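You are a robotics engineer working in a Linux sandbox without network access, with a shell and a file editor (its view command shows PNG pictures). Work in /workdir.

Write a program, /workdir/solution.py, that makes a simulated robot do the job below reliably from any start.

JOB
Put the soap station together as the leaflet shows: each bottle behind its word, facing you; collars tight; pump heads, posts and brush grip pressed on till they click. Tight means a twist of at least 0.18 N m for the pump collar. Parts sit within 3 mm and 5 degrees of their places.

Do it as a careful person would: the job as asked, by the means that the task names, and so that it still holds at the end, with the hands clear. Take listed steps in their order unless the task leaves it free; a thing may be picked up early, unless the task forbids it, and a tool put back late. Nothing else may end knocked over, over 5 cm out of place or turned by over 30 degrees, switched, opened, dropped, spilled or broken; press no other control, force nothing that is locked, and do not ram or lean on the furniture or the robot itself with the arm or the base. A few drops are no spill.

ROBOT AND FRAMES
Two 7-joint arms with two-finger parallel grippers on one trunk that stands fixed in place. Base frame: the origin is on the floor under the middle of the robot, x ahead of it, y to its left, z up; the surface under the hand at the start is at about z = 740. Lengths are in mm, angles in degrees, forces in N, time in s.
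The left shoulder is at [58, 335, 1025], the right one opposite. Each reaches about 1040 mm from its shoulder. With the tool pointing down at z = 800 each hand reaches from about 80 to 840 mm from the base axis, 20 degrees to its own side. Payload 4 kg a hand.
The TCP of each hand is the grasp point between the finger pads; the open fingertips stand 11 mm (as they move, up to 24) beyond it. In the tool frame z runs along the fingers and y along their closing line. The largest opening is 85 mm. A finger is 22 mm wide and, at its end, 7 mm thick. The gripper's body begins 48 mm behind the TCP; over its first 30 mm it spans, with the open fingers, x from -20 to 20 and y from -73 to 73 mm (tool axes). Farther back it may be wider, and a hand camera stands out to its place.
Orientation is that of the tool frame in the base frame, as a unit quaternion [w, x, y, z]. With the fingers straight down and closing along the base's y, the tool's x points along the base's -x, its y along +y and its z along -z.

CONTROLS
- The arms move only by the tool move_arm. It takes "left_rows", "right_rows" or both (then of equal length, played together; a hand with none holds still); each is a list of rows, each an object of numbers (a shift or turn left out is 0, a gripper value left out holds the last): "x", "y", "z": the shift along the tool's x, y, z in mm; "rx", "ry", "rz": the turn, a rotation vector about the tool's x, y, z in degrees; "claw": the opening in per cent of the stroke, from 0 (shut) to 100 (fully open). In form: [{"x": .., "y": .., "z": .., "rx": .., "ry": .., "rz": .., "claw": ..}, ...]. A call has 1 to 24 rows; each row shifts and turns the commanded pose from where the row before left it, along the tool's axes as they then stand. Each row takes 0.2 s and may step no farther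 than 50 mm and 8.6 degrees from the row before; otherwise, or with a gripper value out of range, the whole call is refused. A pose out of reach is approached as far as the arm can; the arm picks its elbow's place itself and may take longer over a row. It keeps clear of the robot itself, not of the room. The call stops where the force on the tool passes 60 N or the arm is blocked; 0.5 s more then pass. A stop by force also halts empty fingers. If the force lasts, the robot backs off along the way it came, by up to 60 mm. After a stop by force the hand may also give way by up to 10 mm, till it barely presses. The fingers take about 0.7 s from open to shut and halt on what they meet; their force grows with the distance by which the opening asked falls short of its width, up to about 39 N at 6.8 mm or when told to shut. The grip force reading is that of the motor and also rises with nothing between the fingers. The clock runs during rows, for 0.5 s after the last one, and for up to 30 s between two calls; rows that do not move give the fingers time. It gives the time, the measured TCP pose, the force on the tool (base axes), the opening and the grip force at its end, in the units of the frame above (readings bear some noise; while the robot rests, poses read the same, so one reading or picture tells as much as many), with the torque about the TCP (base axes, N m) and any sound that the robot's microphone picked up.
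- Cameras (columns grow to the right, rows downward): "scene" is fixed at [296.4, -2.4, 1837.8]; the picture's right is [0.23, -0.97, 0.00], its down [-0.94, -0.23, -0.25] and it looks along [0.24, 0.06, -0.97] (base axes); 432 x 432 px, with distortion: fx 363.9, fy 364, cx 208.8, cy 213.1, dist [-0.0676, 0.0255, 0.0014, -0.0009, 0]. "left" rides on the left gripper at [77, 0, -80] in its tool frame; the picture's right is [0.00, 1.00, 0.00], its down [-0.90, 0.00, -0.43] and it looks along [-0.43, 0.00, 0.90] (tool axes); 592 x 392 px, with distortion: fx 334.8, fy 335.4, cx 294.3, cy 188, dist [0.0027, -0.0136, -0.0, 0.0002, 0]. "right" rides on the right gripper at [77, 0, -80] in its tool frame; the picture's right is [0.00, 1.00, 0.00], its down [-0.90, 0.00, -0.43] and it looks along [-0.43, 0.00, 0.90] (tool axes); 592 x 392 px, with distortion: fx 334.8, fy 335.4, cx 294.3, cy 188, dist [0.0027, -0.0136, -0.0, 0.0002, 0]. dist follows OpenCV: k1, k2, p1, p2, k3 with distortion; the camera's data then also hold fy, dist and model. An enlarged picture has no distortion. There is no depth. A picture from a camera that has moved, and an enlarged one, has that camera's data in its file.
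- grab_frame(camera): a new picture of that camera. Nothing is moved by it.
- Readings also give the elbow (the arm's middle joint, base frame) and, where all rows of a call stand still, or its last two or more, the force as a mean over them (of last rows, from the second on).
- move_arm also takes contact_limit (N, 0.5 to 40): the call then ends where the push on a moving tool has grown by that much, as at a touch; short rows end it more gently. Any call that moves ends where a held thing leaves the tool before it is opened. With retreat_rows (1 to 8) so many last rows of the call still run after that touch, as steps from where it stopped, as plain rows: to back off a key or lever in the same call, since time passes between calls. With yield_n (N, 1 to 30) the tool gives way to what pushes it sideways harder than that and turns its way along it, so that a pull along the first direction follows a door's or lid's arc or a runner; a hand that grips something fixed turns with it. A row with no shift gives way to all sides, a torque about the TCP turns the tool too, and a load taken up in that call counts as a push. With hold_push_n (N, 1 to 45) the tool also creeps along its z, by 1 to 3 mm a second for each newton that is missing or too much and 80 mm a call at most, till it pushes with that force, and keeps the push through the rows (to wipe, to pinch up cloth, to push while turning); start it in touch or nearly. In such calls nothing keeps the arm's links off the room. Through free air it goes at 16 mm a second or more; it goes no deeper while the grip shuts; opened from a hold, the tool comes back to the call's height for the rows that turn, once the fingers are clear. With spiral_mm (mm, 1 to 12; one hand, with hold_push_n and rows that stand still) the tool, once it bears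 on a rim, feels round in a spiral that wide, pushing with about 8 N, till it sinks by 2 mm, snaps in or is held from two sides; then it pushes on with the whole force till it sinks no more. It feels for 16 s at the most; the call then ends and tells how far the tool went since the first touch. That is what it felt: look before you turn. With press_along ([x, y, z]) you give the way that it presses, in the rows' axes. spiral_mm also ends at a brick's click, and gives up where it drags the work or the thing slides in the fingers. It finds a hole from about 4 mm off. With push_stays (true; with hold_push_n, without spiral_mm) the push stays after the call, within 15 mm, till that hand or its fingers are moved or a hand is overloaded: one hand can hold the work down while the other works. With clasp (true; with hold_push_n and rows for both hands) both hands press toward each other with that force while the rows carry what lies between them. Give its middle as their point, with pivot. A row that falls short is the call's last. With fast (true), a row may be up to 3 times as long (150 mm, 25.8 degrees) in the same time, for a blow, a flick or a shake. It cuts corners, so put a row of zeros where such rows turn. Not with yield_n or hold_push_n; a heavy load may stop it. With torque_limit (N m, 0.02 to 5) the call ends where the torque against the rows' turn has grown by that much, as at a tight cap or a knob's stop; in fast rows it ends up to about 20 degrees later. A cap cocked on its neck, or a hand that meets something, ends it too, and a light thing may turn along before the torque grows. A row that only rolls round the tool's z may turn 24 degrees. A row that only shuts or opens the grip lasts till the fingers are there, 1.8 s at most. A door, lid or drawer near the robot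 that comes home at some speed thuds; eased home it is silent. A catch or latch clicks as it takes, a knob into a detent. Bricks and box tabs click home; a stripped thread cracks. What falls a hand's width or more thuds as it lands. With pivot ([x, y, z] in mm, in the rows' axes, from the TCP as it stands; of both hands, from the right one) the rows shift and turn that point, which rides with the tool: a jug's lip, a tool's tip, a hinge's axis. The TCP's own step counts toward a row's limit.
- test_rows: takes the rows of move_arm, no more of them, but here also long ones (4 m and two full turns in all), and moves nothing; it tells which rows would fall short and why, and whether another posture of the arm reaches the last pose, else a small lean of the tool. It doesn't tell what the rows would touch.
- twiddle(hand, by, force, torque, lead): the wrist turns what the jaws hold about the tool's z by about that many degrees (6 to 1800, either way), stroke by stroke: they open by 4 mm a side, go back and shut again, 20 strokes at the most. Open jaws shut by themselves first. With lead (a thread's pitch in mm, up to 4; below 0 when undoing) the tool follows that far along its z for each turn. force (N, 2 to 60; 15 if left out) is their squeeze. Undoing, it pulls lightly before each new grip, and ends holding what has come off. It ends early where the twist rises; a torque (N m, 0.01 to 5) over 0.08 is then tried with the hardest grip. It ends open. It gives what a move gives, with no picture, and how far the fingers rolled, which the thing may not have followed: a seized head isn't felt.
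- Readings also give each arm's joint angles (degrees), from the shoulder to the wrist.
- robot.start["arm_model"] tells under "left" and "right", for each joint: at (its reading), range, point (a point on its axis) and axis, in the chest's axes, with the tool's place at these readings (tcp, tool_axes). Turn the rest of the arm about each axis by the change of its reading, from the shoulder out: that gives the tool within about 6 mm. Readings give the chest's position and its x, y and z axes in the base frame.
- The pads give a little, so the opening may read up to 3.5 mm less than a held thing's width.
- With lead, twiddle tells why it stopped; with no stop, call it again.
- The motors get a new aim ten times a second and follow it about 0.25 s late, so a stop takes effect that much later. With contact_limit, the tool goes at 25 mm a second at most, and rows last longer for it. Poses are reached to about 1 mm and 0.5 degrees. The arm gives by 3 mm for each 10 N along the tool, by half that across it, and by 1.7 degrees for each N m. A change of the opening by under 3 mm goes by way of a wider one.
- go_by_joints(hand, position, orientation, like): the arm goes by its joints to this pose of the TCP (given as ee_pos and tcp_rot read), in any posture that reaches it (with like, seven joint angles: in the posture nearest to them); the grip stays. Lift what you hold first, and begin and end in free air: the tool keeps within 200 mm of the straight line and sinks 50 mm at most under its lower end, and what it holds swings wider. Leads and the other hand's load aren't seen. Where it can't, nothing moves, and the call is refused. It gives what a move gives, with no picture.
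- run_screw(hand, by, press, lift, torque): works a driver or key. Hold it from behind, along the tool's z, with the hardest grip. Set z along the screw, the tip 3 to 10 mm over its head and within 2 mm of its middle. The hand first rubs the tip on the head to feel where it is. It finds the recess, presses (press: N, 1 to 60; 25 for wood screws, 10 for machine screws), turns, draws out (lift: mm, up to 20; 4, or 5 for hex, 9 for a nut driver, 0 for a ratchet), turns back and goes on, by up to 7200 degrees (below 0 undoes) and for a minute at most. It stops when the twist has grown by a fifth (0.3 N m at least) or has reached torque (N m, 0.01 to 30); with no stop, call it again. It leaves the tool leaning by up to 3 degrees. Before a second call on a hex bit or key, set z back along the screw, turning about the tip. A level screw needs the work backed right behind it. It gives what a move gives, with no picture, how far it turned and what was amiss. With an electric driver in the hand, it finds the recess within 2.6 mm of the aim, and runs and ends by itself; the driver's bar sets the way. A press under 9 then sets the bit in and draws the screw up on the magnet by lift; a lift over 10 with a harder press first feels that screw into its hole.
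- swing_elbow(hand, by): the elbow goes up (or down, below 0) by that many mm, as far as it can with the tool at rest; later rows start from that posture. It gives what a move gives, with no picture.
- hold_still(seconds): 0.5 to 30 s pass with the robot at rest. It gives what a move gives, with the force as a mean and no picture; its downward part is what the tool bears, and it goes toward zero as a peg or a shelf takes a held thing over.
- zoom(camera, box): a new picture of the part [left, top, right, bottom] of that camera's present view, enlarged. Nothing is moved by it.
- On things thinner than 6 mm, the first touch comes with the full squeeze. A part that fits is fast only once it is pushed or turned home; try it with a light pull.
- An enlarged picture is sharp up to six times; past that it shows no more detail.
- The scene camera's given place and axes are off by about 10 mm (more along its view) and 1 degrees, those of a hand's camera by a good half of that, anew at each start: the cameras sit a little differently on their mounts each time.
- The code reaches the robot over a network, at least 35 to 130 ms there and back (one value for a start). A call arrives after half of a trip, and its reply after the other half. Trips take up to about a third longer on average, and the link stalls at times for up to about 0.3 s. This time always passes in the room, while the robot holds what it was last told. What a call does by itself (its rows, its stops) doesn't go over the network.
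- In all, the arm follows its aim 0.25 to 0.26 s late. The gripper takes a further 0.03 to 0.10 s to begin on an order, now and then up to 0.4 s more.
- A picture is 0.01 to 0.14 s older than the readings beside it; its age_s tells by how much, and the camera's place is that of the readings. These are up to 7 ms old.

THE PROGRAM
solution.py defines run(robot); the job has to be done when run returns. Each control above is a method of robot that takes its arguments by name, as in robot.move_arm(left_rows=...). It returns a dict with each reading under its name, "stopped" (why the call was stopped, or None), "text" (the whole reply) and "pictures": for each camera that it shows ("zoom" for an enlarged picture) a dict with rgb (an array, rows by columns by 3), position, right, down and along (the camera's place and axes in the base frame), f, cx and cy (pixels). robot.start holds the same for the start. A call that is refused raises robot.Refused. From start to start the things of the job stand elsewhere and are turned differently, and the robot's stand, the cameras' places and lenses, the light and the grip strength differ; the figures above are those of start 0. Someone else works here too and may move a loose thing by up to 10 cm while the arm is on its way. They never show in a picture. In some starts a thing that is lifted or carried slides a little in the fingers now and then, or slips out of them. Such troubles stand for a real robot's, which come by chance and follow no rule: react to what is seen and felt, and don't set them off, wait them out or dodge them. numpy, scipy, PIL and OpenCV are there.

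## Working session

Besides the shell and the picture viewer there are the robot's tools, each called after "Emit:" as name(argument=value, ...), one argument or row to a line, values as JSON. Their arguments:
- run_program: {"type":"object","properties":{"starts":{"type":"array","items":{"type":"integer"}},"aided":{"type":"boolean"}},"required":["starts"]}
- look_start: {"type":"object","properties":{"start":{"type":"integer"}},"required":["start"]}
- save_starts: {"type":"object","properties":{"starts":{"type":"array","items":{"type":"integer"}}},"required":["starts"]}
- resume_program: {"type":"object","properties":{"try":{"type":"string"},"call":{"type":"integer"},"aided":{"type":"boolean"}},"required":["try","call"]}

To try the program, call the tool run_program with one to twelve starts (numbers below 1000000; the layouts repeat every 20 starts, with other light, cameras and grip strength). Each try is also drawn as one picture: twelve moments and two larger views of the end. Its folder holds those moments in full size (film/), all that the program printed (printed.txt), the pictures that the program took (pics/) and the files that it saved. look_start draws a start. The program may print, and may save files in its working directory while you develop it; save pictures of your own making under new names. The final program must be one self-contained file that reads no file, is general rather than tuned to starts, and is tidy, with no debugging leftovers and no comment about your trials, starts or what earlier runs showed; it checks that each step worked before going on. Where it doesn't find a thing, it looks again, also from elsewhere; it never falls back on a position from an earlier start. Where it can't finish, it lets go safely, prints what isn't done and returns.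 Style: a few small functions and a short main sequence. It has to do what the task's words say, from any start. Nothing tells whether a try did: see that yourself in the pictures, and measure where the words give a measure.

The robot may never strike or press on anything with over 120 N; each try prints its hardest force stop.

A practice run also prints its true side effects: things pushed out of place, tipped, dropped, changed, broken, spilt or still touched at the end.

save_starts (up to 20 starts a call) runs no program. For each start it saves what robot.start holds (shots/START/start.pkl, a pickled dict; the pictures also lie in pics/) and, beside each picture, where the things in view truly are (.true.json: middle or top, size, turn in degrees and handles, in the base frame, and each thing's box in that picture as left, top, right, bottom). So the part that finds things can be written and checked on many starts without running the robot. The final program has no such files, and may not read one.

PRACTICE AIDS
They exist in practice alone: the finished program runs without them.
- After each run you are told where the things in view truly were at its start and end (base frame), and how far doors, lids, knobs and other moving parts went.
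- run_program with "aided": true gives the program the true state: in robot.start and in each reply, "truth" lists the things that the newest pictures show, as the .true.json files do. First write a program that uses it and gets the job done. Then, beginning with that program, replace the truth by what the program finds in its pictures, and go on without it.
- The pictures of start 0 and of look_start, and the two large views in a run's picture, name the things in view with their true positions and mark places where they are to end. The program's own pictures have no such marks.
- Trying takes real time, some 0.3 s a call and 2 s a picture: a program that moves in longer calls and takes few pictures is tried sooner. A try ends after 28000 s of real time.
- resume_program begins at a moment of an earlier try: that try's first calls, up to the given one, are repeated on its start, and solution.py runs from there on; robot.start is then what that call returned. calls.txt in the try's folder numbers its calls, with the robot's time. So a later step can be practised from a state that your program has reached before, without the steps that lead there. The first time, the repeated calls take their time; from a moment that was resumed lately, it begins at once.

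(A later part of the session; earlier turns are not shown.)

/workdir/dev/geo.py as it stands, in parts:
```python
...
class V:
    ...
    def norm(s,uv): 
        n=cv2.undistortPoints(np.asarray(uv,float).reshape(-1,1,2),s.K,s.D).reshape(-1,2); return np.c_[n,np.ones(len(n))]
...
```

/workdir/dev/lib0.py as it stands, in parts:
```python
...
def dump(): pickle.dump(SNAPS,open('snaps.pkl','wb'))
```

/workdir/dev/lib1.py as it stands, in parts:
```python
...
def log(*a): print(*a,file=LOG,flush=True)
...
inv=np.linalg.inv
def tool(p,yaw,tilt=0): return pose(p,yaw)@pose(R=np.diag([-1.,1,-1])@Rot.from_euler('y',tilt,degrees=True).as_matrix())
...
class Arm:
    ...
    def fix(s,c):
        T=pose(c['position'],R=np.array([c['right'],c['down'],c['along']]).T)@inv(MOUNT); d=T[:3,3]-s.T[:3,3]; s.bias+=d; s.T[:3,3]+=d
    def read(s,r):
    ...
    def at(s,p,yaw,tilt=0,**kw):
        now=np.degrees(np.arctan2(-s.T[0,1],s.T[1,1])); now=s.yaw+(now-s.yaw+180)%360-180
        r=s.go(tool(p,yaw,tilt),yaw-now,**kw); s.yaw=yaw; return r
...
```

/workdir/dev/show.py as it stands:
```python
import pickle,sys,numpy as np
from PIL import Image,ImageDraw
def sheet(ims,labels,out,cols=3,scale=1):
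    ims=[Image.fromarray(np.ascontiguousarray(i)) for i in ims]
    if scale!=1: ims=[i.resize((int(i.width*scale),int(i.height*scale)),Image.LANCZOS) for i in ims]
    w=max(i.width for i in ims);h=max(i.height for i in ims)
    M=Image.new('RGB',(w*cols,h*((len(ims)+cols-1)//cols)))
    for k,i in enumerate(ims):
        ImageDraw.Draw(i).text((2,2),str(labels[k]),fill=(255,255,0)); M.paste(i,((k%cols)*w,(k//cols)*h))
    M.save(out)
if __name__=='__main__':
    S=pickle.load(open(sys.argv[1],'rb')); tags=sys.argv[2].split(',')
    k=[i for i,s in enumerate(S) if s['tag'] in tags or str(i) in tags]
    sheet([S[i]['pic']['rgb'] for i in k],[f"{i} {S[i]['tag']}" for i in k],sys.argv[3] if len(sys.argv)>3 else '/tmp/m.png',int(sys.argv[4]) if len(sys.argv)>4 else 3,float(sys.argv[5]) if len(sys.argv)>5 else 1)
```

```bash
mkdir -p /workdir/src; cd /workdir
cat > src/a_shapes.py <<'E'
"""Put the soap station together with two arms and their hand cameras.

Every thing is a small solid model. The models are matched to the pictures to find the things,
and the same models give the clearance for choosing grasps. Lengths are mm, angles degrees.
"""
import itertools

import cv2
import numpy as np
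from numpy.linalg import inv, norm
from scipy.optimize import least_squares
from scipy.spatial.transform import Rotation

TABLE = 740.0


class Unfinished(Exception):
    """A step can't be done."""


# ---------------------------------------------------------------- poses

def pose(at=(0, 0, 0), yaw=0.0, pitch=0.0):
    cy, sy, cp, sp = (f(np.radians(a)) for a in (yaw, pitch) for f in (np.cos, np.sin))
    return np.array([[cy * cp, -sy, cy * sp, at[0]], [sy * cp, cy, sy * sp, at[1]],
                     [-sp, 0, cp, at[2]], [0, 0, 0, 1]])


def nudge(step):
    """The pose of a shift and a rotation vector, six numbers."""
    T = pose(step[:3])
    T[:3, :3] = Rotation.from_rotvec(step[3:], degrees=True).as_matrix()
    return T


def step_of(T):
    return np.r_[T[:3, 3], Rotation.from_matrix(T[:3, :3]).as_rotvec(degrees=True)]


def apply(T, points):
    return np.asarray(points, float) @ T[:3, :3].T + T[:3, 3]


def raised(T, height):
    return pose((0, 0, height)) @ T


def yaw_of(T):
    return np.degrees(np.arctan2(-T[0, 1], T[1, 1]))


def wrap(angle):
    return (angle + 180) % 360 - 180


# ---------------------------------------------------------------- shapes

def box(x0, x1, y0, y1, z0, z1, corner=0.0, fillet=0.0):
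    return (x0 + x1) / 2, (y0 + y1) / 2, (x1 - x0) / 2, (y1 - y0) / 2, z0, z1, corner, fillet, 1


def disc(radius, z0, z1, x=0.0, y=0.0, fillet=0.0):
    return x, y, radius, radius, z0, z1, radius, fillet, 1


def cut(solid):
    """The solid as a hollow, open at the top."""
    return *solid[:-1], -1


def outline(x, y, a, b, corner, spacing):
    """Points round a rounded rectangle, with their outward normals."""
    points, normals = [], []
    for quarter, (along, across) in enumerate([(b, a), (a, b)] * 2):
        count = int(np.ceil(2 * (along - corner) / spacing))
        side = np.c_[np.full(count, across), (along - corner) * ((2 * np.arange(count) + 1) / count - 1)]
        arc = max(5, int(1.6 * corner / spacing)) if corner > 2 else 1
        angles = (np.arange(arc) + 0.5) * np.pi / 2 / arc
        fan = np.c_[np.cos(angles), np.sin(angles)]
        turn = pose(yaw=90 * quarter)[:2, :2].T
        points.append(np.r_[side, [across - corner, along - corner] + corner * fan] @ turn + (x, y))
        normals.append(np.r_[np.tile([1, 0], (count, 1)), fan] @ turn)
    return np.concatenate(points), np.concatenate(normals)


class Shape:
    """Upright rounded boxes, added and cut in their order. The origin is the middle of the foot."""

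    def __init__(self, *solids):
        self.solids = np.array(solids, float)
        self.spacing = 2 + self.solids[:, 2:4].max() / 50
        self.outlines = [outline(*s[:4], s[6], self.spacing) for s in self.solids]
        self.skin = np.concatenate([self.hoops(s) for s in self.solids if s[8] > 0])
        self.radius = norm(self.skin[:, :2], axis=1).max()
        self.height = self.skin[:, 2].max()

    @staticmethod
    def hoops(solid):
        ring = outline(*solid[:4], solid[6], 14)[0]
        heights = np.linspace(solid[4], solid[5], int((solid[5] - solid[4]) / 20) + 2)
        return np.c_[np.tile(ring, (len(heights), 1)), heights.repeat(len(ring))]

    def distance(self, points):
        """Signed distance of the points from the surface."""
        x, y, a, b, z0, z1, corner, _, sign = self.solids.T[:, :, None]
        dx, dy = abs(points[:, 0] - x) - a + corner, abs(points[:, 1] - y) - b + corner
        flat = np.hypot(dx.clip(0), dy.clip(0)) + np.maximum(dx, dy).clip(None, 0) - corner
        under, over = z0 - points[:, 2], points[:, 2] - z1
        total = np.inf
        for k, added in enumerate(sign[:, 0] > 0):
            side = np.maximum(flat[k], under[k])
            total = np.minimum(total, np.maximum(side, over[k])) if added else np.maximum(total, -side)
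        return total

    def edges(self, eye):
        """Rims and contours as they may show from eye: points and their directions."""
        points, directions = [], []
        for solid, (ring, normal) in zip(self.solids, self.outlines):
            z0, z1, corner, fillet = solid[4:8]
            facing = ((eye[:2] - ring) * normal).sum(1)
            for z, up in ((z1, 1), (z0, -1)):
                slope = np.arctan2(-up * facing, eye[2] - z)
                keep = slope > -0.1 if fillet > 1.5 else np.ones(len(ring), bool)
                slope = np.where(slope > 0, slope.clip(None, np.pi / 2), np.pi / 4 * (fillet <= 1.5))
                rim = np.c_[ring - fillet * (1 - np.cos(slope))[:, None] * normal,
                            z - up * fillet * (1 - np.sin(slope))]
                points.append(rim[keep])
                directions.append(np.c_[-normal[:, 1], normal[:, 0], 0 * slope][keep])
            heights = np.arange(z0 + fillet + 2, z1 - fillet - 1, self.spacing)
            for spot in self.contour(solid, eye):
                points.append(np.c_[np.tile(spot, (len(heights), 1)), heights])
                directions.append(np.tile([0, 0, 1], (len(heights), 1)))
        return np.concatenate(points), np.concatenate(directions)

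    @staticmethod
    def contour(solid, eye):
        """The two spots of a solid's outline that rays from eye just touch."""
        middle, corner = solid[:2], solid[6]
        hubs = middle + (solid[2:4] - corner) * [[1, 1], [1, -1], [-1, -1], [-1, 1]]
        rays = (hubs - eye[:2]) @ [1, 1j]
        if (abs(eye[:2] - middle) < solid[2:4] + 1).all():
            return []
        spots = []
        for side in (1, -1):
            touch = rays * np.exp(1j * side * np.arcsin(corner / abs(rays)))
            k = np.argmax(side * np.angle(touch / rays.mean()))
            out = 1j * side * touch[k] / abs(touch[k])
            spots.append(hubs[k] + corner * np.array([out.real, out.imag]))
        return spots


def fingertip(opening):
    """How far the fingertips stand beyond the TCP."""
    return 24 - 57 * (1 - np.cos(np.arcsin(opening / 114 - 0.087)))


def fingers(opening):
    """Both fingers with their links, as solids in the tool frame."""
    tip, half = fingertip(opening), opening / 2
    parts = [(11, half, half + 8, tip - 38, tip), (11, half + 5, half + 15, tip - 38, tip - 12),
             (13, half + 6, half + 23, tip - 46, tip - 34), (14, half + 8, half + 32, tip - 60, tip - 44),
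             (19, 18 + half / 4, 52 + half / 2, -75, tip - 58)]
    return [box(-x, x, *sorted((side * y0, side * y1)), z0, z1) for x, y0, y1, z0, z1 in parts for side in (1, -1)]


def hand(opening):
    """The whole hand with camera and wrist, in the tool frame."""
    return Shape(*fingers(opening), box(-20, 20, -25, 25, -78, -48), box(-30, 30, -70, 70, -100, -75),
                 disc(45, -260, -90), box(52, 102, -23, 23, -110, -68))
E
cat > src/b_parts.py <<'E'


# ---------------------------------------------------------------- the parts

class Kind(Shape):
    """A shape with its colour, the turn after which it looks the same, and how it is held and seated.

    grip: height of the fingertips on it; width: between the fingers; grip_yaws: ways the fingers may close;
    rests: height of its foot while it waits; entry: how far above its seat it first meets its place;
    click: it has to be pressed till it clicks; word: a patch that bears a word.
    """

    def __init__(self, *solids, colour=None, period=0, grip=0, width=0, grip_yaws=range(0, 360, 30),
                 grip_at=(0, 0), rests=0, entry=0, click=False, word=None):
        super().__init__(*solids)
        self.colour, self.period, self.rests, self.word = colour, period, rests, word
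        self.grip, self.width, self.grip_yaws, self.grip_at = grip, width, grip_yaws, grip_at
        self.entry, self.click = entry, click


def patch(corner, along, across):
    steps = np.array(list(itertools.product(np.linspace(0, 1, 40), np.linspace(0, 1, 8))))
    return corner + steps @ [along, across]


def bottle(colour):
    return Kind(box(-26, 26, -26, 26, 0, 94, corner=4, fillet=4), disc(12.5, 94, 110), cut(disc(9.5, 90, 110)),
                colour=colour, period=90, grip=96, width=25, entry=22,
                word=patch((-19, -26, 43), (38, 0, 0), (0, 0, 12)))


ACROSS = (90, 270)
BASE = Kind(box(-152, 152, -65, 65, 0, 34), cut(box(-147.5, 20.2, -60.2, 34.2, 12, 34)),
            cut(box(24.8, 79.3, -40.2, 14.2, 12, 34)), cut(box(91, 145.5, -40.2, 14.2, 12, 34)),
            disc(29.3, 12, 21, -105.2, -13), cut(disc(26, 12, 21, -105.2, -13)),
            disc(4, 34, 48, -138.1, 52), disc(4, 34, 48, 1.9, 52),
            colour="grey", period=180, grip=14, width=5, grip_yaws=ACROSS, grip_at=(22.5, 0),
            word=patch((30, -58, 34), (112, 0, 0), (0, 10, 0)))
GRATE = Kind(box(-34, 34, -45, 45, 0, 6), *(cut(box(-28, 28, y - 2.8, y + 2.8, 0, 6)) for y in np.arange(-2.5, 3) * 13.7),
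             box(-12, 12, -6, 6, 6, 28), colour="teal", period=180, grip=9, width=24, grip_yaws=ACROSS, entry=22)
DIVIDER = Kind(box(-3, 3, -46, 46, 0, 62), colour="teal", period=180, grip=38, width=6, grip_yaws=ACROSS,
               rests=12, entry=22)
BRUSH = Kind(disc(24, 0, 18, fillet=2), disc(25, 18, 33, fillet=1), disc(5, 33, 44), colour="brown", grip=19, width=50, entry=9)
GRIP = Kind(disc(13, 0, 12), disc(18, 12, 32, fillet=4), colour="brown", grip=10, width=36, entry=11, click=True)
WHITE, TEAL = bottle("white"), bottle("teal")
INSERT = Kind(disc(2.5, 0, 58), disc(8, 58, 86), disc(12.5, 86, 88), disc(7, 88, 102), disc(4.5, 102, 120),
              colour="steel", grip=91, width=14, rests=10, entry=86)
COLLAR = Kind(disc(16.5, 0, 18, fillet=1), cut(disc(7.7, 0, 18)), colour="steel", grip=2.5, width=34, entry=42)
HEAD = Kind(disc(12.5, 0, 19, fillet=2), box(-3, 3, -42, -11, 11, 17, corner=3, fillet=3), colour="black", period=360,
            grip=2.5, width=25, grip_yaws=(60, 90, 120, 240, 270, 300), entry=12, click=True)
POST = Kind(disc(7.5, 0, 105), disc(4, 105, 118), colour="steel", grip=75, width=15, rests=12, entry=14, click=True)
RAIL = Kind(box(-83, 83, -9, 9, 0, 12, corner=2, fillet=1), cut(disc(4.5, 0, 12, -70)), cut(disc(4.5, 0, 12, 70)),
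            colour="teal", period=180, grip=2.5, width=18, grip_yaws=(0, 180), entry=13)

# The leaflet's steps in their order: name, kind, and its seat in the frame of the base.
STEPS = [("sponge grate", GRATE, (-16.15, -13, 12)), ("sponge divider", DIVIDER, (-60, -13, 12)),
         ("brush head", BRUSH, (-105.2, -13, 12)), ("brush grip", GRIP, (-105.2, -13, 45)),
         ("HANDS bottle", WHITE, (52.1, -13, 12)), ("DISHES bottle", TEAL, (118.2, -13, 12)),
         ("DISHES insert", INSERT, (118.2, -13, 36)), ("HANDS insert", INSERT, (52.1, -13, 36)),
         ("DISHES collar", COLLAR, (118.2, -13, 114)), ("HANDS collar", COLLAR, (52.1, -13, 114)),
         ("DISHES pump head", HEAD, (118.2, -13, 144)), ("HANDS pump head", HEAD, (52.1, -13, 144)),
         ("left post", POST, (-138.1, 52, 34)), ("right post", POST, (1.9, 52, 34)),
         ("cloth rail", RAIL, (-68.1, 52, 139))]


class Thing:
    def __init__(self, kind, T):
        self.kind, self.T = kind, T

    def distance(self, points):
        return self.kind.distance(apply(inv(self.T), points))


def clearance(points, things):
    """Distance of each point from the nearest of the things."""
    return np.min([thing.distance(points) for thing in things] + [np.full(len(points), 1e3)], axis=0)
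E
cat > src/c_see.py <<'E'


# ---------------------------------------------------------------- seeing

# Ranges of log(R/G), log(G/B) and log(G), each counted from the table's own colour.
COLOURS = {"table": ((-0.08, 0.08), (-0.08, 0.08), (-0.4, 0.3)),
           "teal": ((-9, -0.6), (-0.6, -0.1), (-2, 1)),
           "grey": ((-0.5, -0.17), (-0.5, -0.17), (-1.2, 0.1)),
           "white": ((-0.3, -0.1), (-0.35, -0.1), (0.1, 2)),
           "steel": ((-0.35, -0.1), (-0.4, -0.1), (-0.4, 2)),
           "black": ((-0.4, -0.05), (-0.45, -0.05), (-9, -0.6)),
           "brown": ((0, 0.5), (-0.15, 0.2), (-1.6, -0.35))}


def camera_pose(picture):
    T = pose(picture["position"])
    T[:3, :3] = Rotation.from_matrix(np.c_[picture["right"], picture["down"], picture["along"]]).as_matrix()
    return T


class View:
    """A hand camera's picture without distortion. The fingers are masked out."""

    def __init__(self, picture, arm):
        self.arm, self.told = arm, camera_pose(picture)
        self.K = np.array([[picture["f"], 0, picture["cx"]], [0, picture.get("fy", picture["f"]), picture["cy"]], [0, 0, 1]])
        size = picture["rgb"].shape[1::-1]
        maps = cv2.initUndistortRectifyMap(self.K, np.array(picture.get("dist", [0.0] * 5)), None, self.K, size, cv2.CV_32FC1)
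        rgb = cv2.remap(picture["rgb"].astype(np.float32), *maps, cv2.INTER_CUBIC, borderMode=cv2.BORDER_REPLICATE)
        self.image = np.log(cv2.GaussianBlur(rgb, (0, 0), 0.7).clip(0) + 20)
        mask = np.zeros(size[::-1], np.uint8)
        for solid in fingers(arm.opening):
            corners = self.project(apply(arm.T, Shape.hoops(solid)))
            cv2.fillConvexPoly(mask, cv2.convexHull(corners.round().astype(np.int32)), 1)
        self.free = np.float32(cv2.dilate(mask, np.ones((9, 9))) == 0)
        self.free[[0, 1, -2, -1]] = self.free[:, [0, 1, -2, -1]] = 0
        red, green, blue = np.log(cv2.GaussianBlur(rgb, (0, 0), 1).clip(0) + 4).transpose(2, 0, 1)
        tone = np.dstack([red - green, green - blue, green])
        wooden = (abs(tone[..., :2] - (0.24, 0.3)) < 0.14).all(2) & (green > 4.2)
        self.tone = tone - (np.median(tone[wooden], axis=0) if wooden.any() else 0).astype(np.float32)

    @property
    def T(self):
        return self.told @ self.arm.camera_error

    def project(self, points, T=None):
        q = apply(inv(self.T if T is None else T), points) @ self.K.T
        return q[..., :2] / q[..., 2:].clip(1)

    @staticmethod
    def read(image, pixels):
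        return cv2.remap(image, np.float32(np.atleast_3d(pixels) if pixels.ndim > 2 else pixels[None]), None, cv2.INTER_LINEAR)

    def colour(self, name):
        low, high = np.float32(COLOURS[name]).T
        return (1 - np.maximum(low - self.tone, self.tone - high) / np.float32([0.08, 0.08, 0.2])).min(2).clip(0, 1)

    def shows(self, points, things):
        """Which points lie in the picture with neither a finger nor one of the things before them."""
        seen = self.read(self.free, self.project(points))[0] > 0.99
        return seen & unhidden(points, self.T[:3, 3], things)

    def snap(self, points, directions, reach):
        """Seek an edge across each model edge: its pixel, the normal there, and whether one was found."""
        pixels = self.project(points)
        along = self.project(points + 0.2 * directions) - pixels
        normal = along[:, ::-1] * (1, -1) / norm(along, axis=1, keepdims=True).clip(1e-9)
        offsets = np.arange(-reach - 1, reach + 1.1, 0.5)
        track = pixels[:, None] + offsets[:, None] * normal[:, None]
        strip = sum(self.read(self.image, track + side * normal[:, None, ::-1] * (1, -1)) for side in (-1.5, 0, 1.5)) / 3
        slope = norm(strip[:, 2:] - strip[:, :-2], axis=2) * (self.read(self.free, track)[:, 1:-1] > 0.99)
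        before, peak, after = slope[:, :-2], slope[:, 1:-1], slope[:, 2:]
        merit = (peak > np.maximum(before, after)) * (peak > 0.025) * np.sqrt(peak) * np.exp(-(offsets[2:-2] / reach) ** 2)
        best = np.arange(len(points)), merit.argmax(1)
        bend = (before + after - 2 * peak)[best].clip(None, -1e-6)
        shift = offsets[2:-2][best[1]] + 0.25 * (before - after)[best] / bend
        return pixels + shift[:, None] * normal, normal, merit[best] > 0


def unhidden(points, eye, things):
    """March from each point to the eye and tell which ways pass through nothing."""
    rays = (eye - points) / norm(eye - points, axis=1, keepdims=True)
    gone, free = np.full(len(points), 1.0), np.ones(len(points), bool)
    for _ in range(24):
        going = np.flatnonzero(free & (gone < 220))
        gap = clearance(points[going] + gone[going, None] * rays[going], things)
        free[going] = gap > -0.25
        gone[going] += np.maximum(gap, 1 + gone[going] / 8)
    return free


def visible_edges(thing, view, others):
    """The thing's edges that the view can show, in the thing's own frame."""
    points, directions = thing.kind.edges(apply(inv(thing.T), view.T[:3, 3]))
    seen = view.shows(apply(thing.T, points), [thing, *others])
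    return points[seen], directions[seen]


FLAT = (20, 20, 0.01, 0.01, 0.01, 10)


def fit(thing, views, others=(), reach=8, freedom=FLAT, frame=None, calibrate=False):
    """Move the thing till its edges lie on those in the views; return the share that do.

    freedom: how far it may have shifted and turned along the axes of frame (its own if left out).
    With calibrate, the error of the camera's mount is found along with it.
    """
    frame, start, arm = thing.T if frame is None else frame, thing.T, views[0].arm
    error = arm.camera_error
    spread = np.r_[freedom, (10, 10, 10, 1, 1, 1) if calibrate else ()]

    def placed(x):
        return frame @ nudge(x[:6] * spread[:6]) @ inv(frame) @ start

    def misses(x):
        T, mount = placed(x), error @ nudge(x[6:] * spread[6:]) if calibrate else None
        return np.concatenate([((view.project(apply(T, points), view.told @ mount if calibrate else None) - pixels)
                                * normal).sum(1) for view, points, pixels, normal in matches] + [x / 2])

    x = np.zeros(len(spread))
    for turn, width in enumerate((reach, reach * 0.6, 3, 2)):
        if turn % 2 == 0:
            edges = [(view, *visible_edges(thing, view, others)) for view in views]
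        matches = []
        for view, points, directions in edges:
            if len(points):
                pixels, normal, found = view.snap(apply(thing.T, points), directions @ thing.T[:3, :3].T, width)
                matches.append((view, points[found], pixels[found], normal[found]))
        if sum(len(match[1]) for match in matches) < 12:
            return 0.0
        x = least_squares(misses, x, loss="cauchy", f_scale=width / 4, max_nfev=12).x
        thing.T = placed(x)
        if calibrate:
            arm.camera_error = error @ nudge(x[6:] * spread[6:])
    return (abs(misses(x)[:-len(x)]) < 1).sum() / sum(len(points) for _, points, _ in edges)
E
cat > dev/dv.py <<'E'
import sys,pickle,time
sys.path.insert(0,'/workdir/dev')
import glob
src=''.join(open(f).read() for f in sorted(glob.glob('/workdir/src/[a-y]_*.py')))
open('/tmp/sol_dev.py','w').write(src); sys.path.insert(0,'/tmp')
from sol_dev import *
from show import sheet
np.set_printoptions(precision=2,suppress=True,linewidth=180)
class FA:
    def __init__(s): s.camera_error=np.eye(4); s.opening=85; s.T=np.eye(4)
def load(path,cal=None):
    S=pickle.load(open(path,'rb')); arms={k:FA() for k in('left','right')}
    if cal:
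        for k in arms: arms[k].camera_error=nudge(np.array(cal[k]))
    V=[]
    for s in S:
        a=arms[s['side']]; a.T=s['T']; a.opening=s['w']; v=View(s['pic'],a); v.rgb=s['pic']['rgb']; v.tag=s['tag']; v.side=s['side']; v.truth=s.get('truth'); v.tool=s['T']; V.append(v)
    return V,arms
NAMES={'soap station base':BASE,'sponge grate':GRATE,'sponge divider':DIVIDER,'brush head':BRUSH,'brush grip':GRIP,'white soap bottle':WHITE,'teal soap bottle':TEAL,'pump insert':INSERT,'pump collar':COLLAR,'pump head':HEAD,'rail post':POST,'cloth rail':RAIL}
KN={v:k for k,v in NAMES.items()}
def true_things(truth):
    out=[]
    for t in truth:
        if t['name'] in NAMES:
            k=NAMES[t['name']]; T=pose((*t['centre'][:2],t['centre'][2]-t['size'][2]/2),t['yaw'])
            if k is HEAD: T=T@pose((0,14.6,0))
            th=Thing(k,T); th.name=t['name']
            if not any(o.kind is k and norm(o.T[:3,3]-T[:3,3])<6 for o in out): out.append(th)
    return out
def undist(v): return (np.exp(v.image)-20).clip(0,255).astype(np.uint8)
def overlay(v,things,scale=1,others=(),crop=None,mask=False):
    im=undist(v)
    if mask: im=(im*(.6+.4*v.free[...,None])+(1-v.free[...,None])*np.array([0,0,60])).clip(0,255).astype(np.uint8)
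    im=cv2.resize(im,None,fx=scale,fy=scale,interpolation=cv2.INTER_CUBIC)
    for t in things:
        P,_=visible_edges(t,v,[o for o in list(things)+list(others) if o is not t])
        for p in (v.project(apply(t.T,P))+.5)*scale-.5: cv2.circle(im,(int(p[0]*16),int(p[1]*16)),12,(255,0,0),-1,cv2.LINE_AA,4)
    if crop:
        t=things[0]; c=(v.project(apply(t.T,[0,0,t.kind.height*.7]))*scale).astype(int); im=cv2.copyMakeBorder(im,crop,crop,crop,crop,0); im=im[c[1]+crop//2:c[1]+crop//2*3,c[0]+crop//2:c[0]+crop//2*3]
    return im
E
cat > dev/t1.py <<'E'
from dv import *
cal=pickle.load(open('/workdir/dev/cal0.pkl','rb')); print(cal)
V,arms=load('/workdir/runs/008_start0/snaps.pkl',cal)
ims=[];lab=[]
for i,name in [(0,'sponge grate'),(1,'sponge grate'),(6,'sponge divider'),(7,'sponge divider'),(12,'brush head'),(18,'brush grip'),(19,'brush grip'),(24,'white soap bottle'),(25,'white soap bottle'),(31,'teal soap bottle'),(36,'pump insert'),(37,'pump insert'),(42,'pump collar'),(43,'pump collar'),(48,'pump head'),(49,'pump head'),(54,'rail post'),(55,'rail post'),(9,'soap station base'),(21,'soap station base')]:
    v=V[i]; c=[t for t in true_things(v.truth or []) if t.name==name] or [t for t in true_things(V[i-1].truth) if t.name==name]
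    if not c: print('no',i); continue
    t=min(c,key=lambda t:norm(t.T[:2,3]-v.tool[:2,3])); T0=t.T.copy(); t0=time.time()
    q=fit(t,[v]); print(i,name,round(q,2),step_of(inv(T0)@t.T),f'{time.time()-t0:.2f}s')
    ims.append(overlay(v,[t],2,crop=480,mask=True)); lab.append(f'{i} {q:.2f}')
sheet(ims,lab,'/tmp/m.png',4)
E
cd dev; python t1.py
```

```text
{'left': array([-2.34,  2.42,  7.34, -0.23,  0.04,  0.17]), 'right': array([-1.47, -1.43, -5.79, -0.29,  0.12,  0.41])}
0 sponge grate 0.7 [-0.23 -0.28 -0.    0.    0.   -0.25] 0.18s
1 sponge grate 0.73 [-0.78  1.51 -1.67  1.46  0.   -0.14] 0.15s
6 sponge divider 0.92 [-0.44  1.16 -0.    0.    0.    0.01] 0.07s
7 sponge divider 0.77 [-0.7   1.47 -0.   -0.    0.   -0.13] 0.10s
12 brush head 0.84 [ -0.85  -0.75  -0.    -0.     0.   -16.05] 0.09s
18 brush grip 0.8 [-0.07  1.01 -0.   -0.   -0.   -1.22] 0.08s
19 brush grip 0.56 [-1.02  1.13  0.    0.   -0.   -4.51] 0.13s
24 white soap bottle 0.86 [-0.15 -1.24 -0.    0.    0.   -0.08] 0.08s
25 white soap bottle 0.84 [ 0.15 -0.76 -0.    0.    0.   -0.38] 0.07s
31 teal soap bottle 0.9 [ 0.84  2.56 -2.39 -0.59 -0.46  0.02] 0.14s
36 pump insert 0.51 [-1.42  1.24 -0.   -0.    0.   18.22] 0.10s
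37 pump insert 0.24 [-1.   -0.11 -0.   -0.    0.   15.17] 0.12s
42 pump collar 0.61 [-0.41  1.2   0.    0.    0.    2.72] 0.10s
43 pump collar 0.86 [-0.49  0.77 -0.   -0.   -0.    0.14] 0.06s
48 pump head 0.96 [-0.63 -0.81 -0.   -0.   -0.    0.06] 0.04s
49 pump head 0.97 [-0.26 -1.81 -0.   -0.    0.    0.54] 0.05s
54 rail post 0.83 [ 0.34 -0.74 -0.    0.    0.    1.33] 0.09s
55 rail post 0.9 [ 0.3  -0.89  0.    0.    0.    2.9 ] 0.09s
9 soap station base 0.66 [-0.44  0.52 -0.68 -0.   -0.    0.01] 0.15s
21 soap station base 0.59 [ 1.25 -0.2  -0.54 -0.   -0.    0.03] 0.15s
```

View /tmp/m.png

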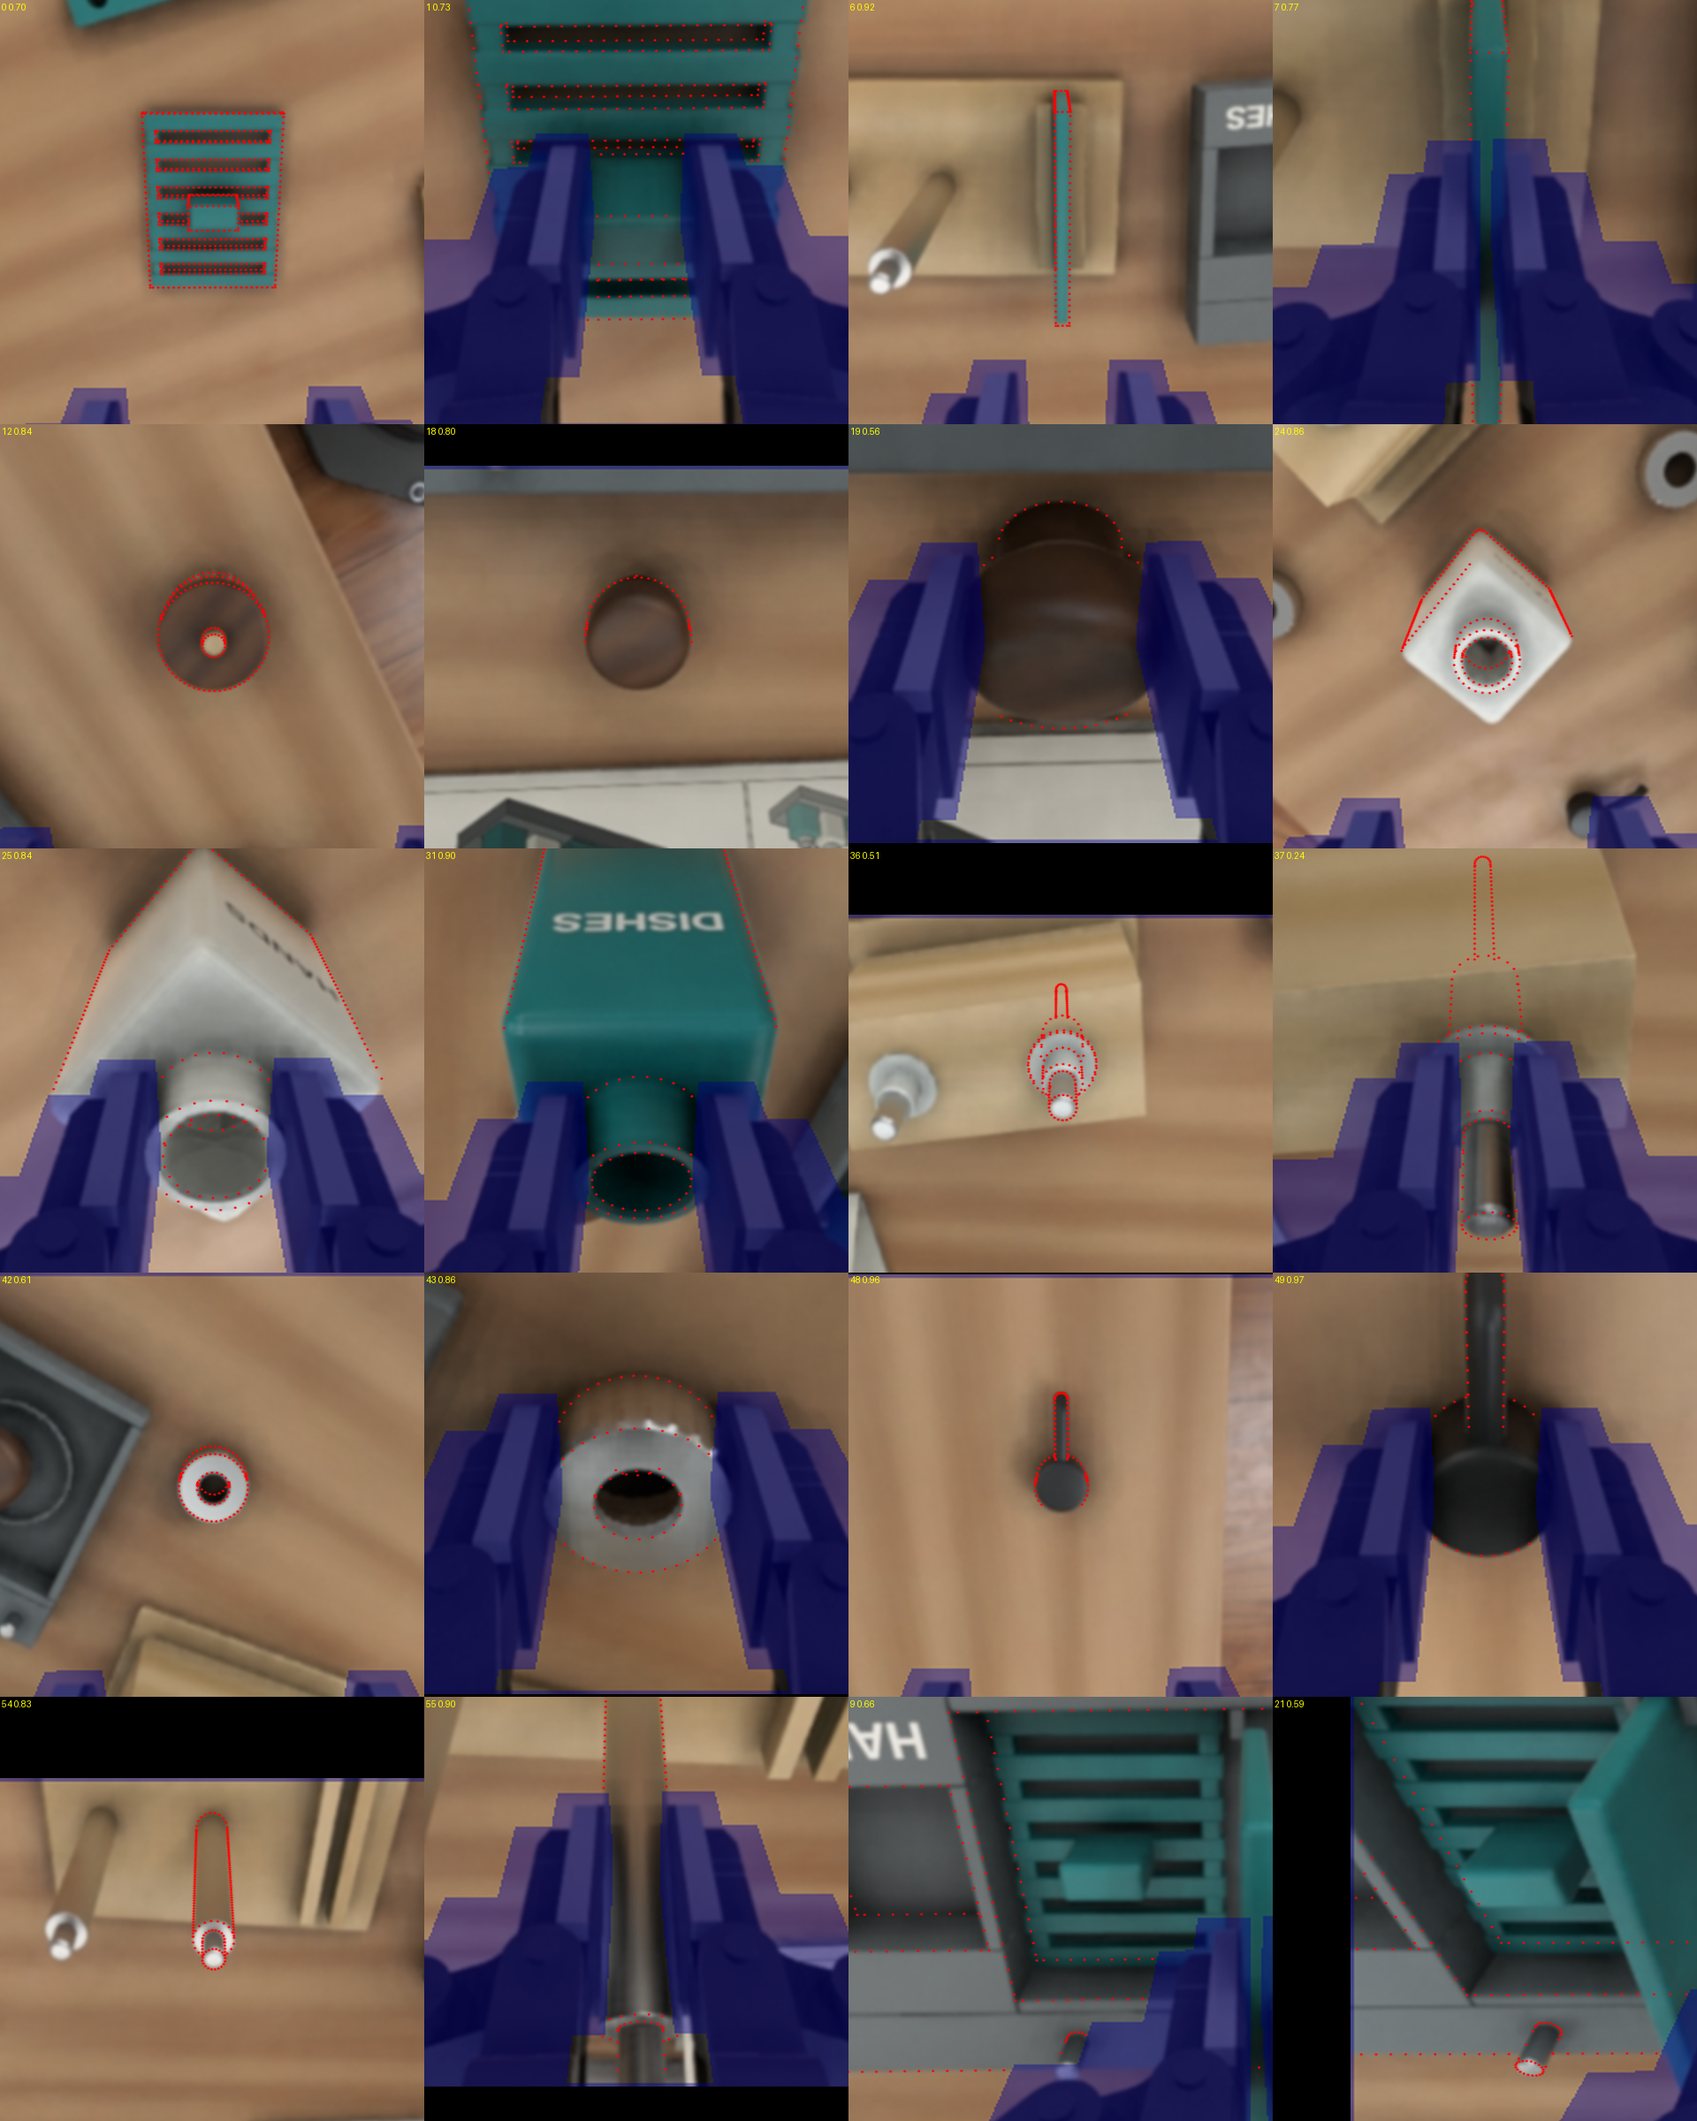

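```bash
cd /workdir; python - <<'E'
import re
p='src/a_shapes.py'; s=open(p).read()
a=s.index('    def distance(self, points):'); b=s.index('    def edges(self, eye)')
s=s[:a]+'''    def distance(self, points):
        """Signed distance of the points from the surface."""
        x, y, a, b, z0, z1, corner, fillet, sign = self.solids.T[:, :, None]
        flat = rounded(abs(points[:, 0] - x) - a, abs(points[:, 1] - y) - b, corner)
        whole = rounded(flat, np.maximum(z0 - points[:, 2], np.where(sign > 0, points[:, 2] - z1, -1e3)), fillet)
        total = np.inf
        for each, added in zip(whole, sign[:, 0] > 0):
            total = np.minimum(total, each) if added else np.maximum(total, -each)
        return total

'''+s[b:]
s=s.replace('''class Shape:''','''def rounded(a, b, radius):
    """Signed distance from a rounded corner, given those from its two faces."""
    a, b = a + radius, b + radius
    return np.hypot(np.maximum(a, 0), np.maximum(b, 0)) + np.minimum(np.maximum(a, b), 0) - radius


class Shape:''')
s=s.replace("(14, half + 8, half + 32, tip - 60, tip - 44)","(14, half + 3, half + 32, tip - 60, tip - 44)").replace("(13, half + 6, half + 23, tip - 46, tip - 34)","(13, half + 3, half + 21, tip - 46, tip - 36)")
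s=s.replace("from scipy.optimize import least_squares\n","")
open(p,'w').write(s)
p='src/c_see.py'; s=open(p).read()
a=s.index('FLAT = ')
s=s[:a]+'''FLAT = (20, 20, 0, 0, 0, 10)


def robust_solve(misses, x, scale):
    """Gauss-Newton steps that keep both the misses and x small; far misses count little."""
    for _ in range(4):
        now = misses(x)
        slopes = np.array([misses(x + step) - now for step in 1e-4 * np.eye(len(x))]) / 1e-4
        weighted = slopes / (1 + (now / scale) ** 2)
        x = x - np.linalg.solve(weighted @ slopes.T + 4 * np.eye(len(x)), weighted @ now + 4 * x)
    return x


def fit(thing, views, others=(), reach=8, freedom=FLAT, frame=None, calibrate=False):
    """Move the thing till its edges lie on those in the views; return the share that do.

    freedom: how far it may have shifted and turned along the axes of frame (its own if left out).
    With calibrate, the error of the camera's mount is found along with it.
    """
    frame, start, error = thing.T if frame is None else frame, thing.T, views[0].arm.camera_error
    spread = np.r_[freedom, (10, 10, 10, 1, 1, 1) if calibrate else ()]

    def misses(x):
        thing.T = frame @ nudge(x[:6] * spread[:6]) @ inv(frame) @ start
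        if calibrate:
            views[0].arm.camera_error = error @ nudge(x[6:] * spread[6:])
        return np.concatenate([((view.project(apply(thing.T, points)) - pixels) * normal).sum(1)
                               for view, points, pixels, normal in matches])

    x = np.zeros(len(spread))
    for turn, width in enumerate((reach, reach * 0.6, 3, 2)):
        if turn % 2 == 0:
            edges = [(view, *visible_edges(thing, view, others)) for view in views]
        matches = [(view, *view.snap(thing.T, points, directions, width)) for view, points, directions in edges if len(points)]
        if sum(len(match[1]) for match in matches) < 12:
            return 0.0
        x = robust_solve(misses, x, width / 4)
        share = (abs(misses(x)) < 1).sum() / sum(len(points) for _, points, _ in edges)
    return share
'''
s=s.replace('''    def project(self, points, T=None):
        q = apply(inv(self.T if T is None else T), points) @ self.K.T''','''    def project(self, points):
        q = apply(inv(self.T), points) @ self.K.T''')
s=s.replace('''    def snap(self, points, directions, reach):
        """Seek an edge across each model edge: its pixel, the normal there, and whether one was found."""
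        pixels = self.project(points)
        along = self.project(points + 0.2 * directions) - pixels''','''    def snap(self, T, points, directions, reach):
        """Seek an edge across the model's at each point; give the points with one, its pixel and its normal."""
        pixels = self.project(apply(T, points))
        along = self.project(apply(T, points + 0.2 * directions)) - pixels''')
s=s.replace('''        return pixels + shift[:, None] * normal, normal, merit[best] > 0''','''        found = merit[best] > 0
        return points[found], (pixels + shift[:, None] * normal)[found], normal[found]''')
s=s.replace('''        return cv2.remap(image, np.float32(np.atleast_3d(pixels) if pixels.ndim > 2 else pixels[None]), None, cv2.INTER_LINEAR)''','''        return cv2.remap(image, np.float32(pixels), None, cv2.INTER_LINEAR)''')
s=s.replace('''self.read(self.free, self.project(points))[0] > 0.99
        return seen & unhidden(points, self.T[:3, 3], things)''','''self.read(self.free, self.project(points)[None])[0] > 0.99
        seen[seen] = unhidden(points[seen], self.T[:3, 3], things)
        return seen''')
open(p,'w').write(s)
E
cat > dev/t2.py <<'E'
from dv import *
# colour statistics on the top faces
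import collections
D=collections.defaultdict(list)
for n in (20,22,23,29,34,39):
    V,arms=load(f'/workdir/runs/009_start{n}/snaps.pkl')
    things=true_things([t for v in V for t in v.truth])
    base=[t for t in things if t.kind is BASE][0]
    for side in arms:
        b=Thing(BASE,base.T.copy()); vs=[v for v in V if v.side==side]
        t0=time.time(); q=fit(b,vs,reach=16,calibrate=True); e1=step_of(arms[side].camera_error); q=fit(b,vs,reach=4,calibrate=True)
        print(n,side,round(q,2),step_of(inv(base.T)@b.T),e1,step_of(arms[side].camera_error),f'{time.time()-t0:.1f}')
    pickle.dump({k:step_of(a.camera_error) for k,a in arms.items()},open(f'cal{n}.pkl','wb'))
    out=[]
    for t in things:
        T0=t.T.copy(); q=fit(t,V,[o for o in things if o is not t],reach=4); out.append(f"{t.name[-8:]} {q:.2f} {step_of(inv(T0)@t.T)[[0,1,5]].round(1)}")
        g=np.mgrid[-150:150:3,-70:70:3].reshape(2,-1).T*1.
        h=np.full(len(g),-1.)
        for z in np.arange(0,131,1.): h[t.kind.distance(np.c_[g,np.full(len(g),z)])<0]=z+1
        P=np.c_[g,h][h>0]; P=P[t.kind.distance(P-[0,0,2.5])<-2]
        for v in V:
            W=apply(t.T,P); ok=v.shows(W,things)
            if ok.sum()>3: D[t.name].append(np.median(v.read(v.tone,v.project(W[ok])[None])[0],axis=0))
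    print('; '.join(out))
for k,d in D.items(): print(k,len(d),*[np.percentile(np.array(d)[:,i],[0,10,50,90,100]) for i in range(3)])
E
cd dev; time python t2.py
```

```text
20 left 0.82 [-1.14 -0.62  0.    0.    0.    0.1 ] [-2.67  8.17 -1.75  0.37  0.15 -0.27] [-2.67  8.18 -1.75  0.37  0.15 -0.27] 1.2
20 right 0.83 [ 0.85 -0.54  0.    0.    0.    0.02] [ 4.13 -3.07 -3.47  0.06  0.32 -0.32] [ 4.12 -3.07 -3.47  0.06  0.32 -0.32] 1.3
ion base 0.71 [-0.6 -0.6  0.1]; p bottle 0.79 [-0.5  1.3 -0.1]; p insert 0.40 [0.8 0.  5.3]; p bottle 0.59 [ 0.9 -1.2 -1.1]; p insert 0.35 [1.1 0.2 1.3];  divider 0.71 [ 1.3  0.3 -0.7]; ge grate 0.82 [ 1.7 -0.4 -0.1]; ush head 0.76 [-1.2  0.2  0.1]; oth rail 0.89 [-1.3  0.5  0.1]; p collar 0.78 [-1.4  1.5 -0.5]; ump head 0.78 [-0.9  0.8 -1. ]; ail post 0.75 [-1.   0.8 -1. ]; p collar 0.70 [ 0.6 -0.4 -0.1]; ump head 0.82 [-0.3  1.8 -0.5]; ail post 0.87 [-0.8  0.7 -0.9]; ush grip 0.63 [-0.1 -0.4 -5.5]
22 left 0.82 [0.02 0.19 0.   0.   0.   0.03] [-3.87  0.47 -0.04  0.61  0.22  0.32] [-3.91  0.48 -0.04  0.61  0.22  0.32] 1.2
22 right 0.78 [ 1.86 -1.15  0.    0.    0.   -0.04] [ 6.88 -1.97 -3.63 -0.1  -0.76  0.13] [ 6.98 -1.99 -3.64 -0.11 -0.76  0.13] 1.2
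ion base 0.60 [ 0.5 -0.1 -0.1]; p bottle 0.72 [-0.2 -0.1  0.8]; p insert 0.34 [ 0.1 -0.2  2.3]; p bottle 0.63 [-1.1 -0.3 -2.5]; p insert 0.30 [ 1.  -0.1  2.6];  divider 0.64 [ 2.  -1.3 -0.9]; ge grate 0.81 [-2.2  1.4  0.5]; ush head 0.74 [-1.4  1.8 -1.9]; oth rail 0.61 [ 0.1 -0.9 -0.9]; p collar 0.54 [-0.2 -0.2 -0. ]; ump head 0.67 [ 0.   0.7 -0.4]; ail post 0.71 [-1.8  1.3  1.6]; p collar 0.55 [-0.2  1.9 -0. ]; ump head 0.70 [ 0.1 -0.   0.8]; ail post 0.88 [-1.8  1.  -1.9]; ush grip 0.79 [ 0.9 -2.1  5. ]
23 left 0.83 [-1.11  5.78  0.    0.    0.   -0.07] [-1.16 -1.59 -7.71  0.31  0.4  -0.35] [-1.71 -4.89 -9.34  0.32  0.4  -0.34] 0.9
23 right 0.81 [ 1.17  0.96  0.    0.    0.   -0.  ] [ 1.12  2.12  6.28  0.44 -0.18 -0.26] [ 1.11  2.17  6.29  0.45 -0.18 -0.26] 0.8
ion base 0.56 [1.  1.1 0. ]; p bottle 0.51 [-2.8 -1.7  1.5]; p insert 0.37 [0.3 1.3 0. ]; p bottle 0.38 [ 0.1 -1.5 -0.9]; p insert 0.33 [-0.   0.2 -0.5];  divider 0.66 [-0.2 -1.7 -0. ]; ge grate 0.70 [ 1.6 -0.5  0.1]; ush head 0.61 [-0.9 -1.2 -2.6]; oth rail 0.68 [ 0.  -1.1 -0.1]; p collar 0.38 [-0.9  0.8 -0. ]; ump head 0.52 [-3.2  0.   5.3]; ail post 0.75 [ 0.6  1.2 -2.1]; p collar 0.56 [1.6 0.  4.4]; ump head 0.52 [ 1.9  1.6 -2.8]; ail post 0.81 [0.6 1.2 0.5]; ush grip 0.57 [ 1.1 -1.2 -0.4]
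29 left 0.79 [-0.12 -0.12  0.    0.    0.   -0.41] [-4.    3.19 -5.04  0.26  0.53  0.4 ] [-4.02  3.13 -5.    0.26  0.52  0.39] 0.9
29 right 0.84 [ 0.84  0.32  0.    0.    0.   -0.52] [2.88 6.55 5.88 0.23 0.49 0.04] [3.05 6.6  5.97 0.25 0.51 0.04] 1.0
ion base 0.78 [ 0.5  0.1 -0.5]; p bottle 0.72 [-0.1  0.1  0.3]; p insert 0.39 [ 0.4 -0.3  1.4]; p bottle 0.61 [ 0.2 -0.2 -1.2]; p insert 0.44 [ 0.4 -0.5  1.9];  divider 0.52 [ 1.1  0.3 -0. ]; ge grate 0.77 [-0.3  1.6  0.2]; ush head 0.69 [-0.7  0.7  2.6]; oth rail 0.93 [ 0.6 -0.5 -0.4]; p collar 0.60 [-1.1 -0.2  0.1]; ump head 0.74 [-0.4 -0.5  0.3]; ail post 0.83 [-0.9  0.8 -1.7]; p collar 0.60 [-0.  -0.2 -0. ]; ump head 0.76 [1.1 0.9 0.6]; ail post 0.87 [-1.2  1.2 -1.7]; ush grip 0.78 [0.5 1.3 3.3]
34 left 0.8 [ 0.69 -0.58  0.    0.    0.   -0.42] [-2.14  2.87 -4.73  0.15 -0.24 -0.01] [-2.11  2.86 -4.72  0.15 -0.25 -0.01] 1.5
34 right 0.81 [ 0.8   0.79  0.    0.    0.   -0.5 ] [-0.27 -3.21  8.98 -0.34 -0.34  0.02] [-0.25 -3.21  8.99 -0.34 -0.35  0.02] 1.0
ion base 0.74 [ 0.7 -0.1 -0.3]; p bottle 0.90 [ 0.6 -1.3  0.1]; p insert 0.48 [-0.2  0.2 -0.6]; p bottle 0.67 [-0.2  1.2 -1.8]; p insert 0.47 [-0.1  0.8 -1.8];  divider 0.68 [1.5 0.4 0.1]; ge grate 0.84 [-1.  -1.  -0.4]; ush head 0.69 [-0.3 -0.6 -3.1]; oth rail 0.78 [-1.3 -0.7  0.4]; p collar 0.74 [-0.6  0.8 -2.2]; ump head 0.78 [-0.3  0.4 -1. ]; ail post 0.85 [-1.4  0.2 -3. ]; p collar 0.72 [ 0.7 -0.7 -0. ]; ump head 0.69 [0.1 0.5 0.7]; ail post 0.91 [-1.4 -0.  -1.8]; ush grip 0.77 [ 1.8 -0.   0.9]
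39 left 0.79 [-0.14 -1.02  0.    0.    0.    0.1 ] [ -1.66  -2.32 -18.02   0.37   0.13   0.05] [ -1.65  -2.3  -18.06   0.37   0.13   0.06] 1.0
39 right 0.73 [1.   0.39 0.   0.   0.   0.05] [-8.72  4.11  2.36 -0.06  0.59  0.32] [-8.76  4.15  2.41 -0.05  0.6   0.32] 1.1
ion base 0.66 [ 0.4 -0.4 -0.2]; p bottle 0.83 [-0.8  1.5  0.7]; p insert 0.40 [-0.4 -1.7 -4.1]; p bottle 0.64 [ 0.2 -0.6  1.5]; p insert 0.32 [ 0.9 -1.3 -2.2];  divider 0.61 [-0.1  1.4 -1.1]; ge grate 0.68 [ 0.3 -0.9 -0.2]; ush head 0.67 [ 0.2 -0.5 -3. ]; oth rail 0.70 [0.6 0.2 0. ]; p collar 0.81 [-0.3 -1.   0.7]; ump head 0.81 [0.2 1.3 0.1]; ail post 0.78 [ 1.4 -0.1  2.6]; p collar 0.70 [-0.8 -1.1 -3.5]; ump head 0.58 [-0.9  0.4 -0.3]; ail post 0.72 [ 0.6 -0.4  0.2]; ush grip 0.74 [ 0.6 -0.8  1.6]
soap station base 98 [-1.03 -0.29 -0.28 -0.27 -0.27] [-0.3  -0.29 -0.29 -0.27 -0.26] [-0.49 -0.26 -0.17 -0.11 -0.03]
white soap bottle 21 [-0.26 -0.24 -0.23 -0.22 -0.21] [-0.25 -0.25 -0.25 -0.23 -0.23] [0.41 0.43 0.47 0.57 0.63]
teal soap bottle 45 [-1.17 -1.11 -0.98 -0.77 -0.59] [-0.29 -0.29 -0.28 -0.27 -0.26] [-0.24 -0.18 -0.1   0.01  0.1 ]
sponge divider 46 [-1.17 -1.07 -0.89 -0.78 -0.42] [-0.29 -0.28 -0.27 -0.25 -0.18] [-0.2  -0.03  0.02  0.12  0.19]
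sponge grate 39 [-1.17 -1.1  -0.96 -0.82 -0.75] [-0.29 -0.29 -0.28 -0.27 -0.26] [-0.24 -0.12 -0.05  0.01  0.07]
brush head 51 [-0.03 -0.02  0.01  0.06  0.1 ] [-0.15 -0.13 -0.09 -0.03 -0.  ] [-0.72 -0.62 -0.5  -0.4  -0.31]
cloth rail 37 [-1.22 -1.11 -1.04 -0.89 -0.74] [-0.3  -0.29 -0.28 -0.27 -0.25] [-0.2  -0.05  0.03  0.09  0.13]
pump collar 85 [-0.61 -0.25 -0.22 -0.19 -0.13] [-0.3  -0.28 -0.26 -0.21 -0.15] [-0.12  0.01  0.35  0.56  0.71]
pump head 86 [-0.31 -0.25 -0.24 -0.22  0.01] [-0.29 -0.28 -0.27 -0.22 -0.02] [-0.85 -0.79 -0.67 -0.38 -0.17]
rail post 5 [-0.23 -0.23 -0.22 -0.21 -0.21] [-0.26 -0.26 -0.26 -0.2  -0.2 ] [0.13 0.13 0.39 0.4  0.41]
brush grip 38 [-0.14 -0.02  0.01  0.05  0.08] [-0.2  -0.13 -0.1  -0.07 -0.01] [-0.66 -0.61 -0.51 -0.42 -0.24]
real	4m14.843s
user	4m14.907s
sys	0m0.740s
```

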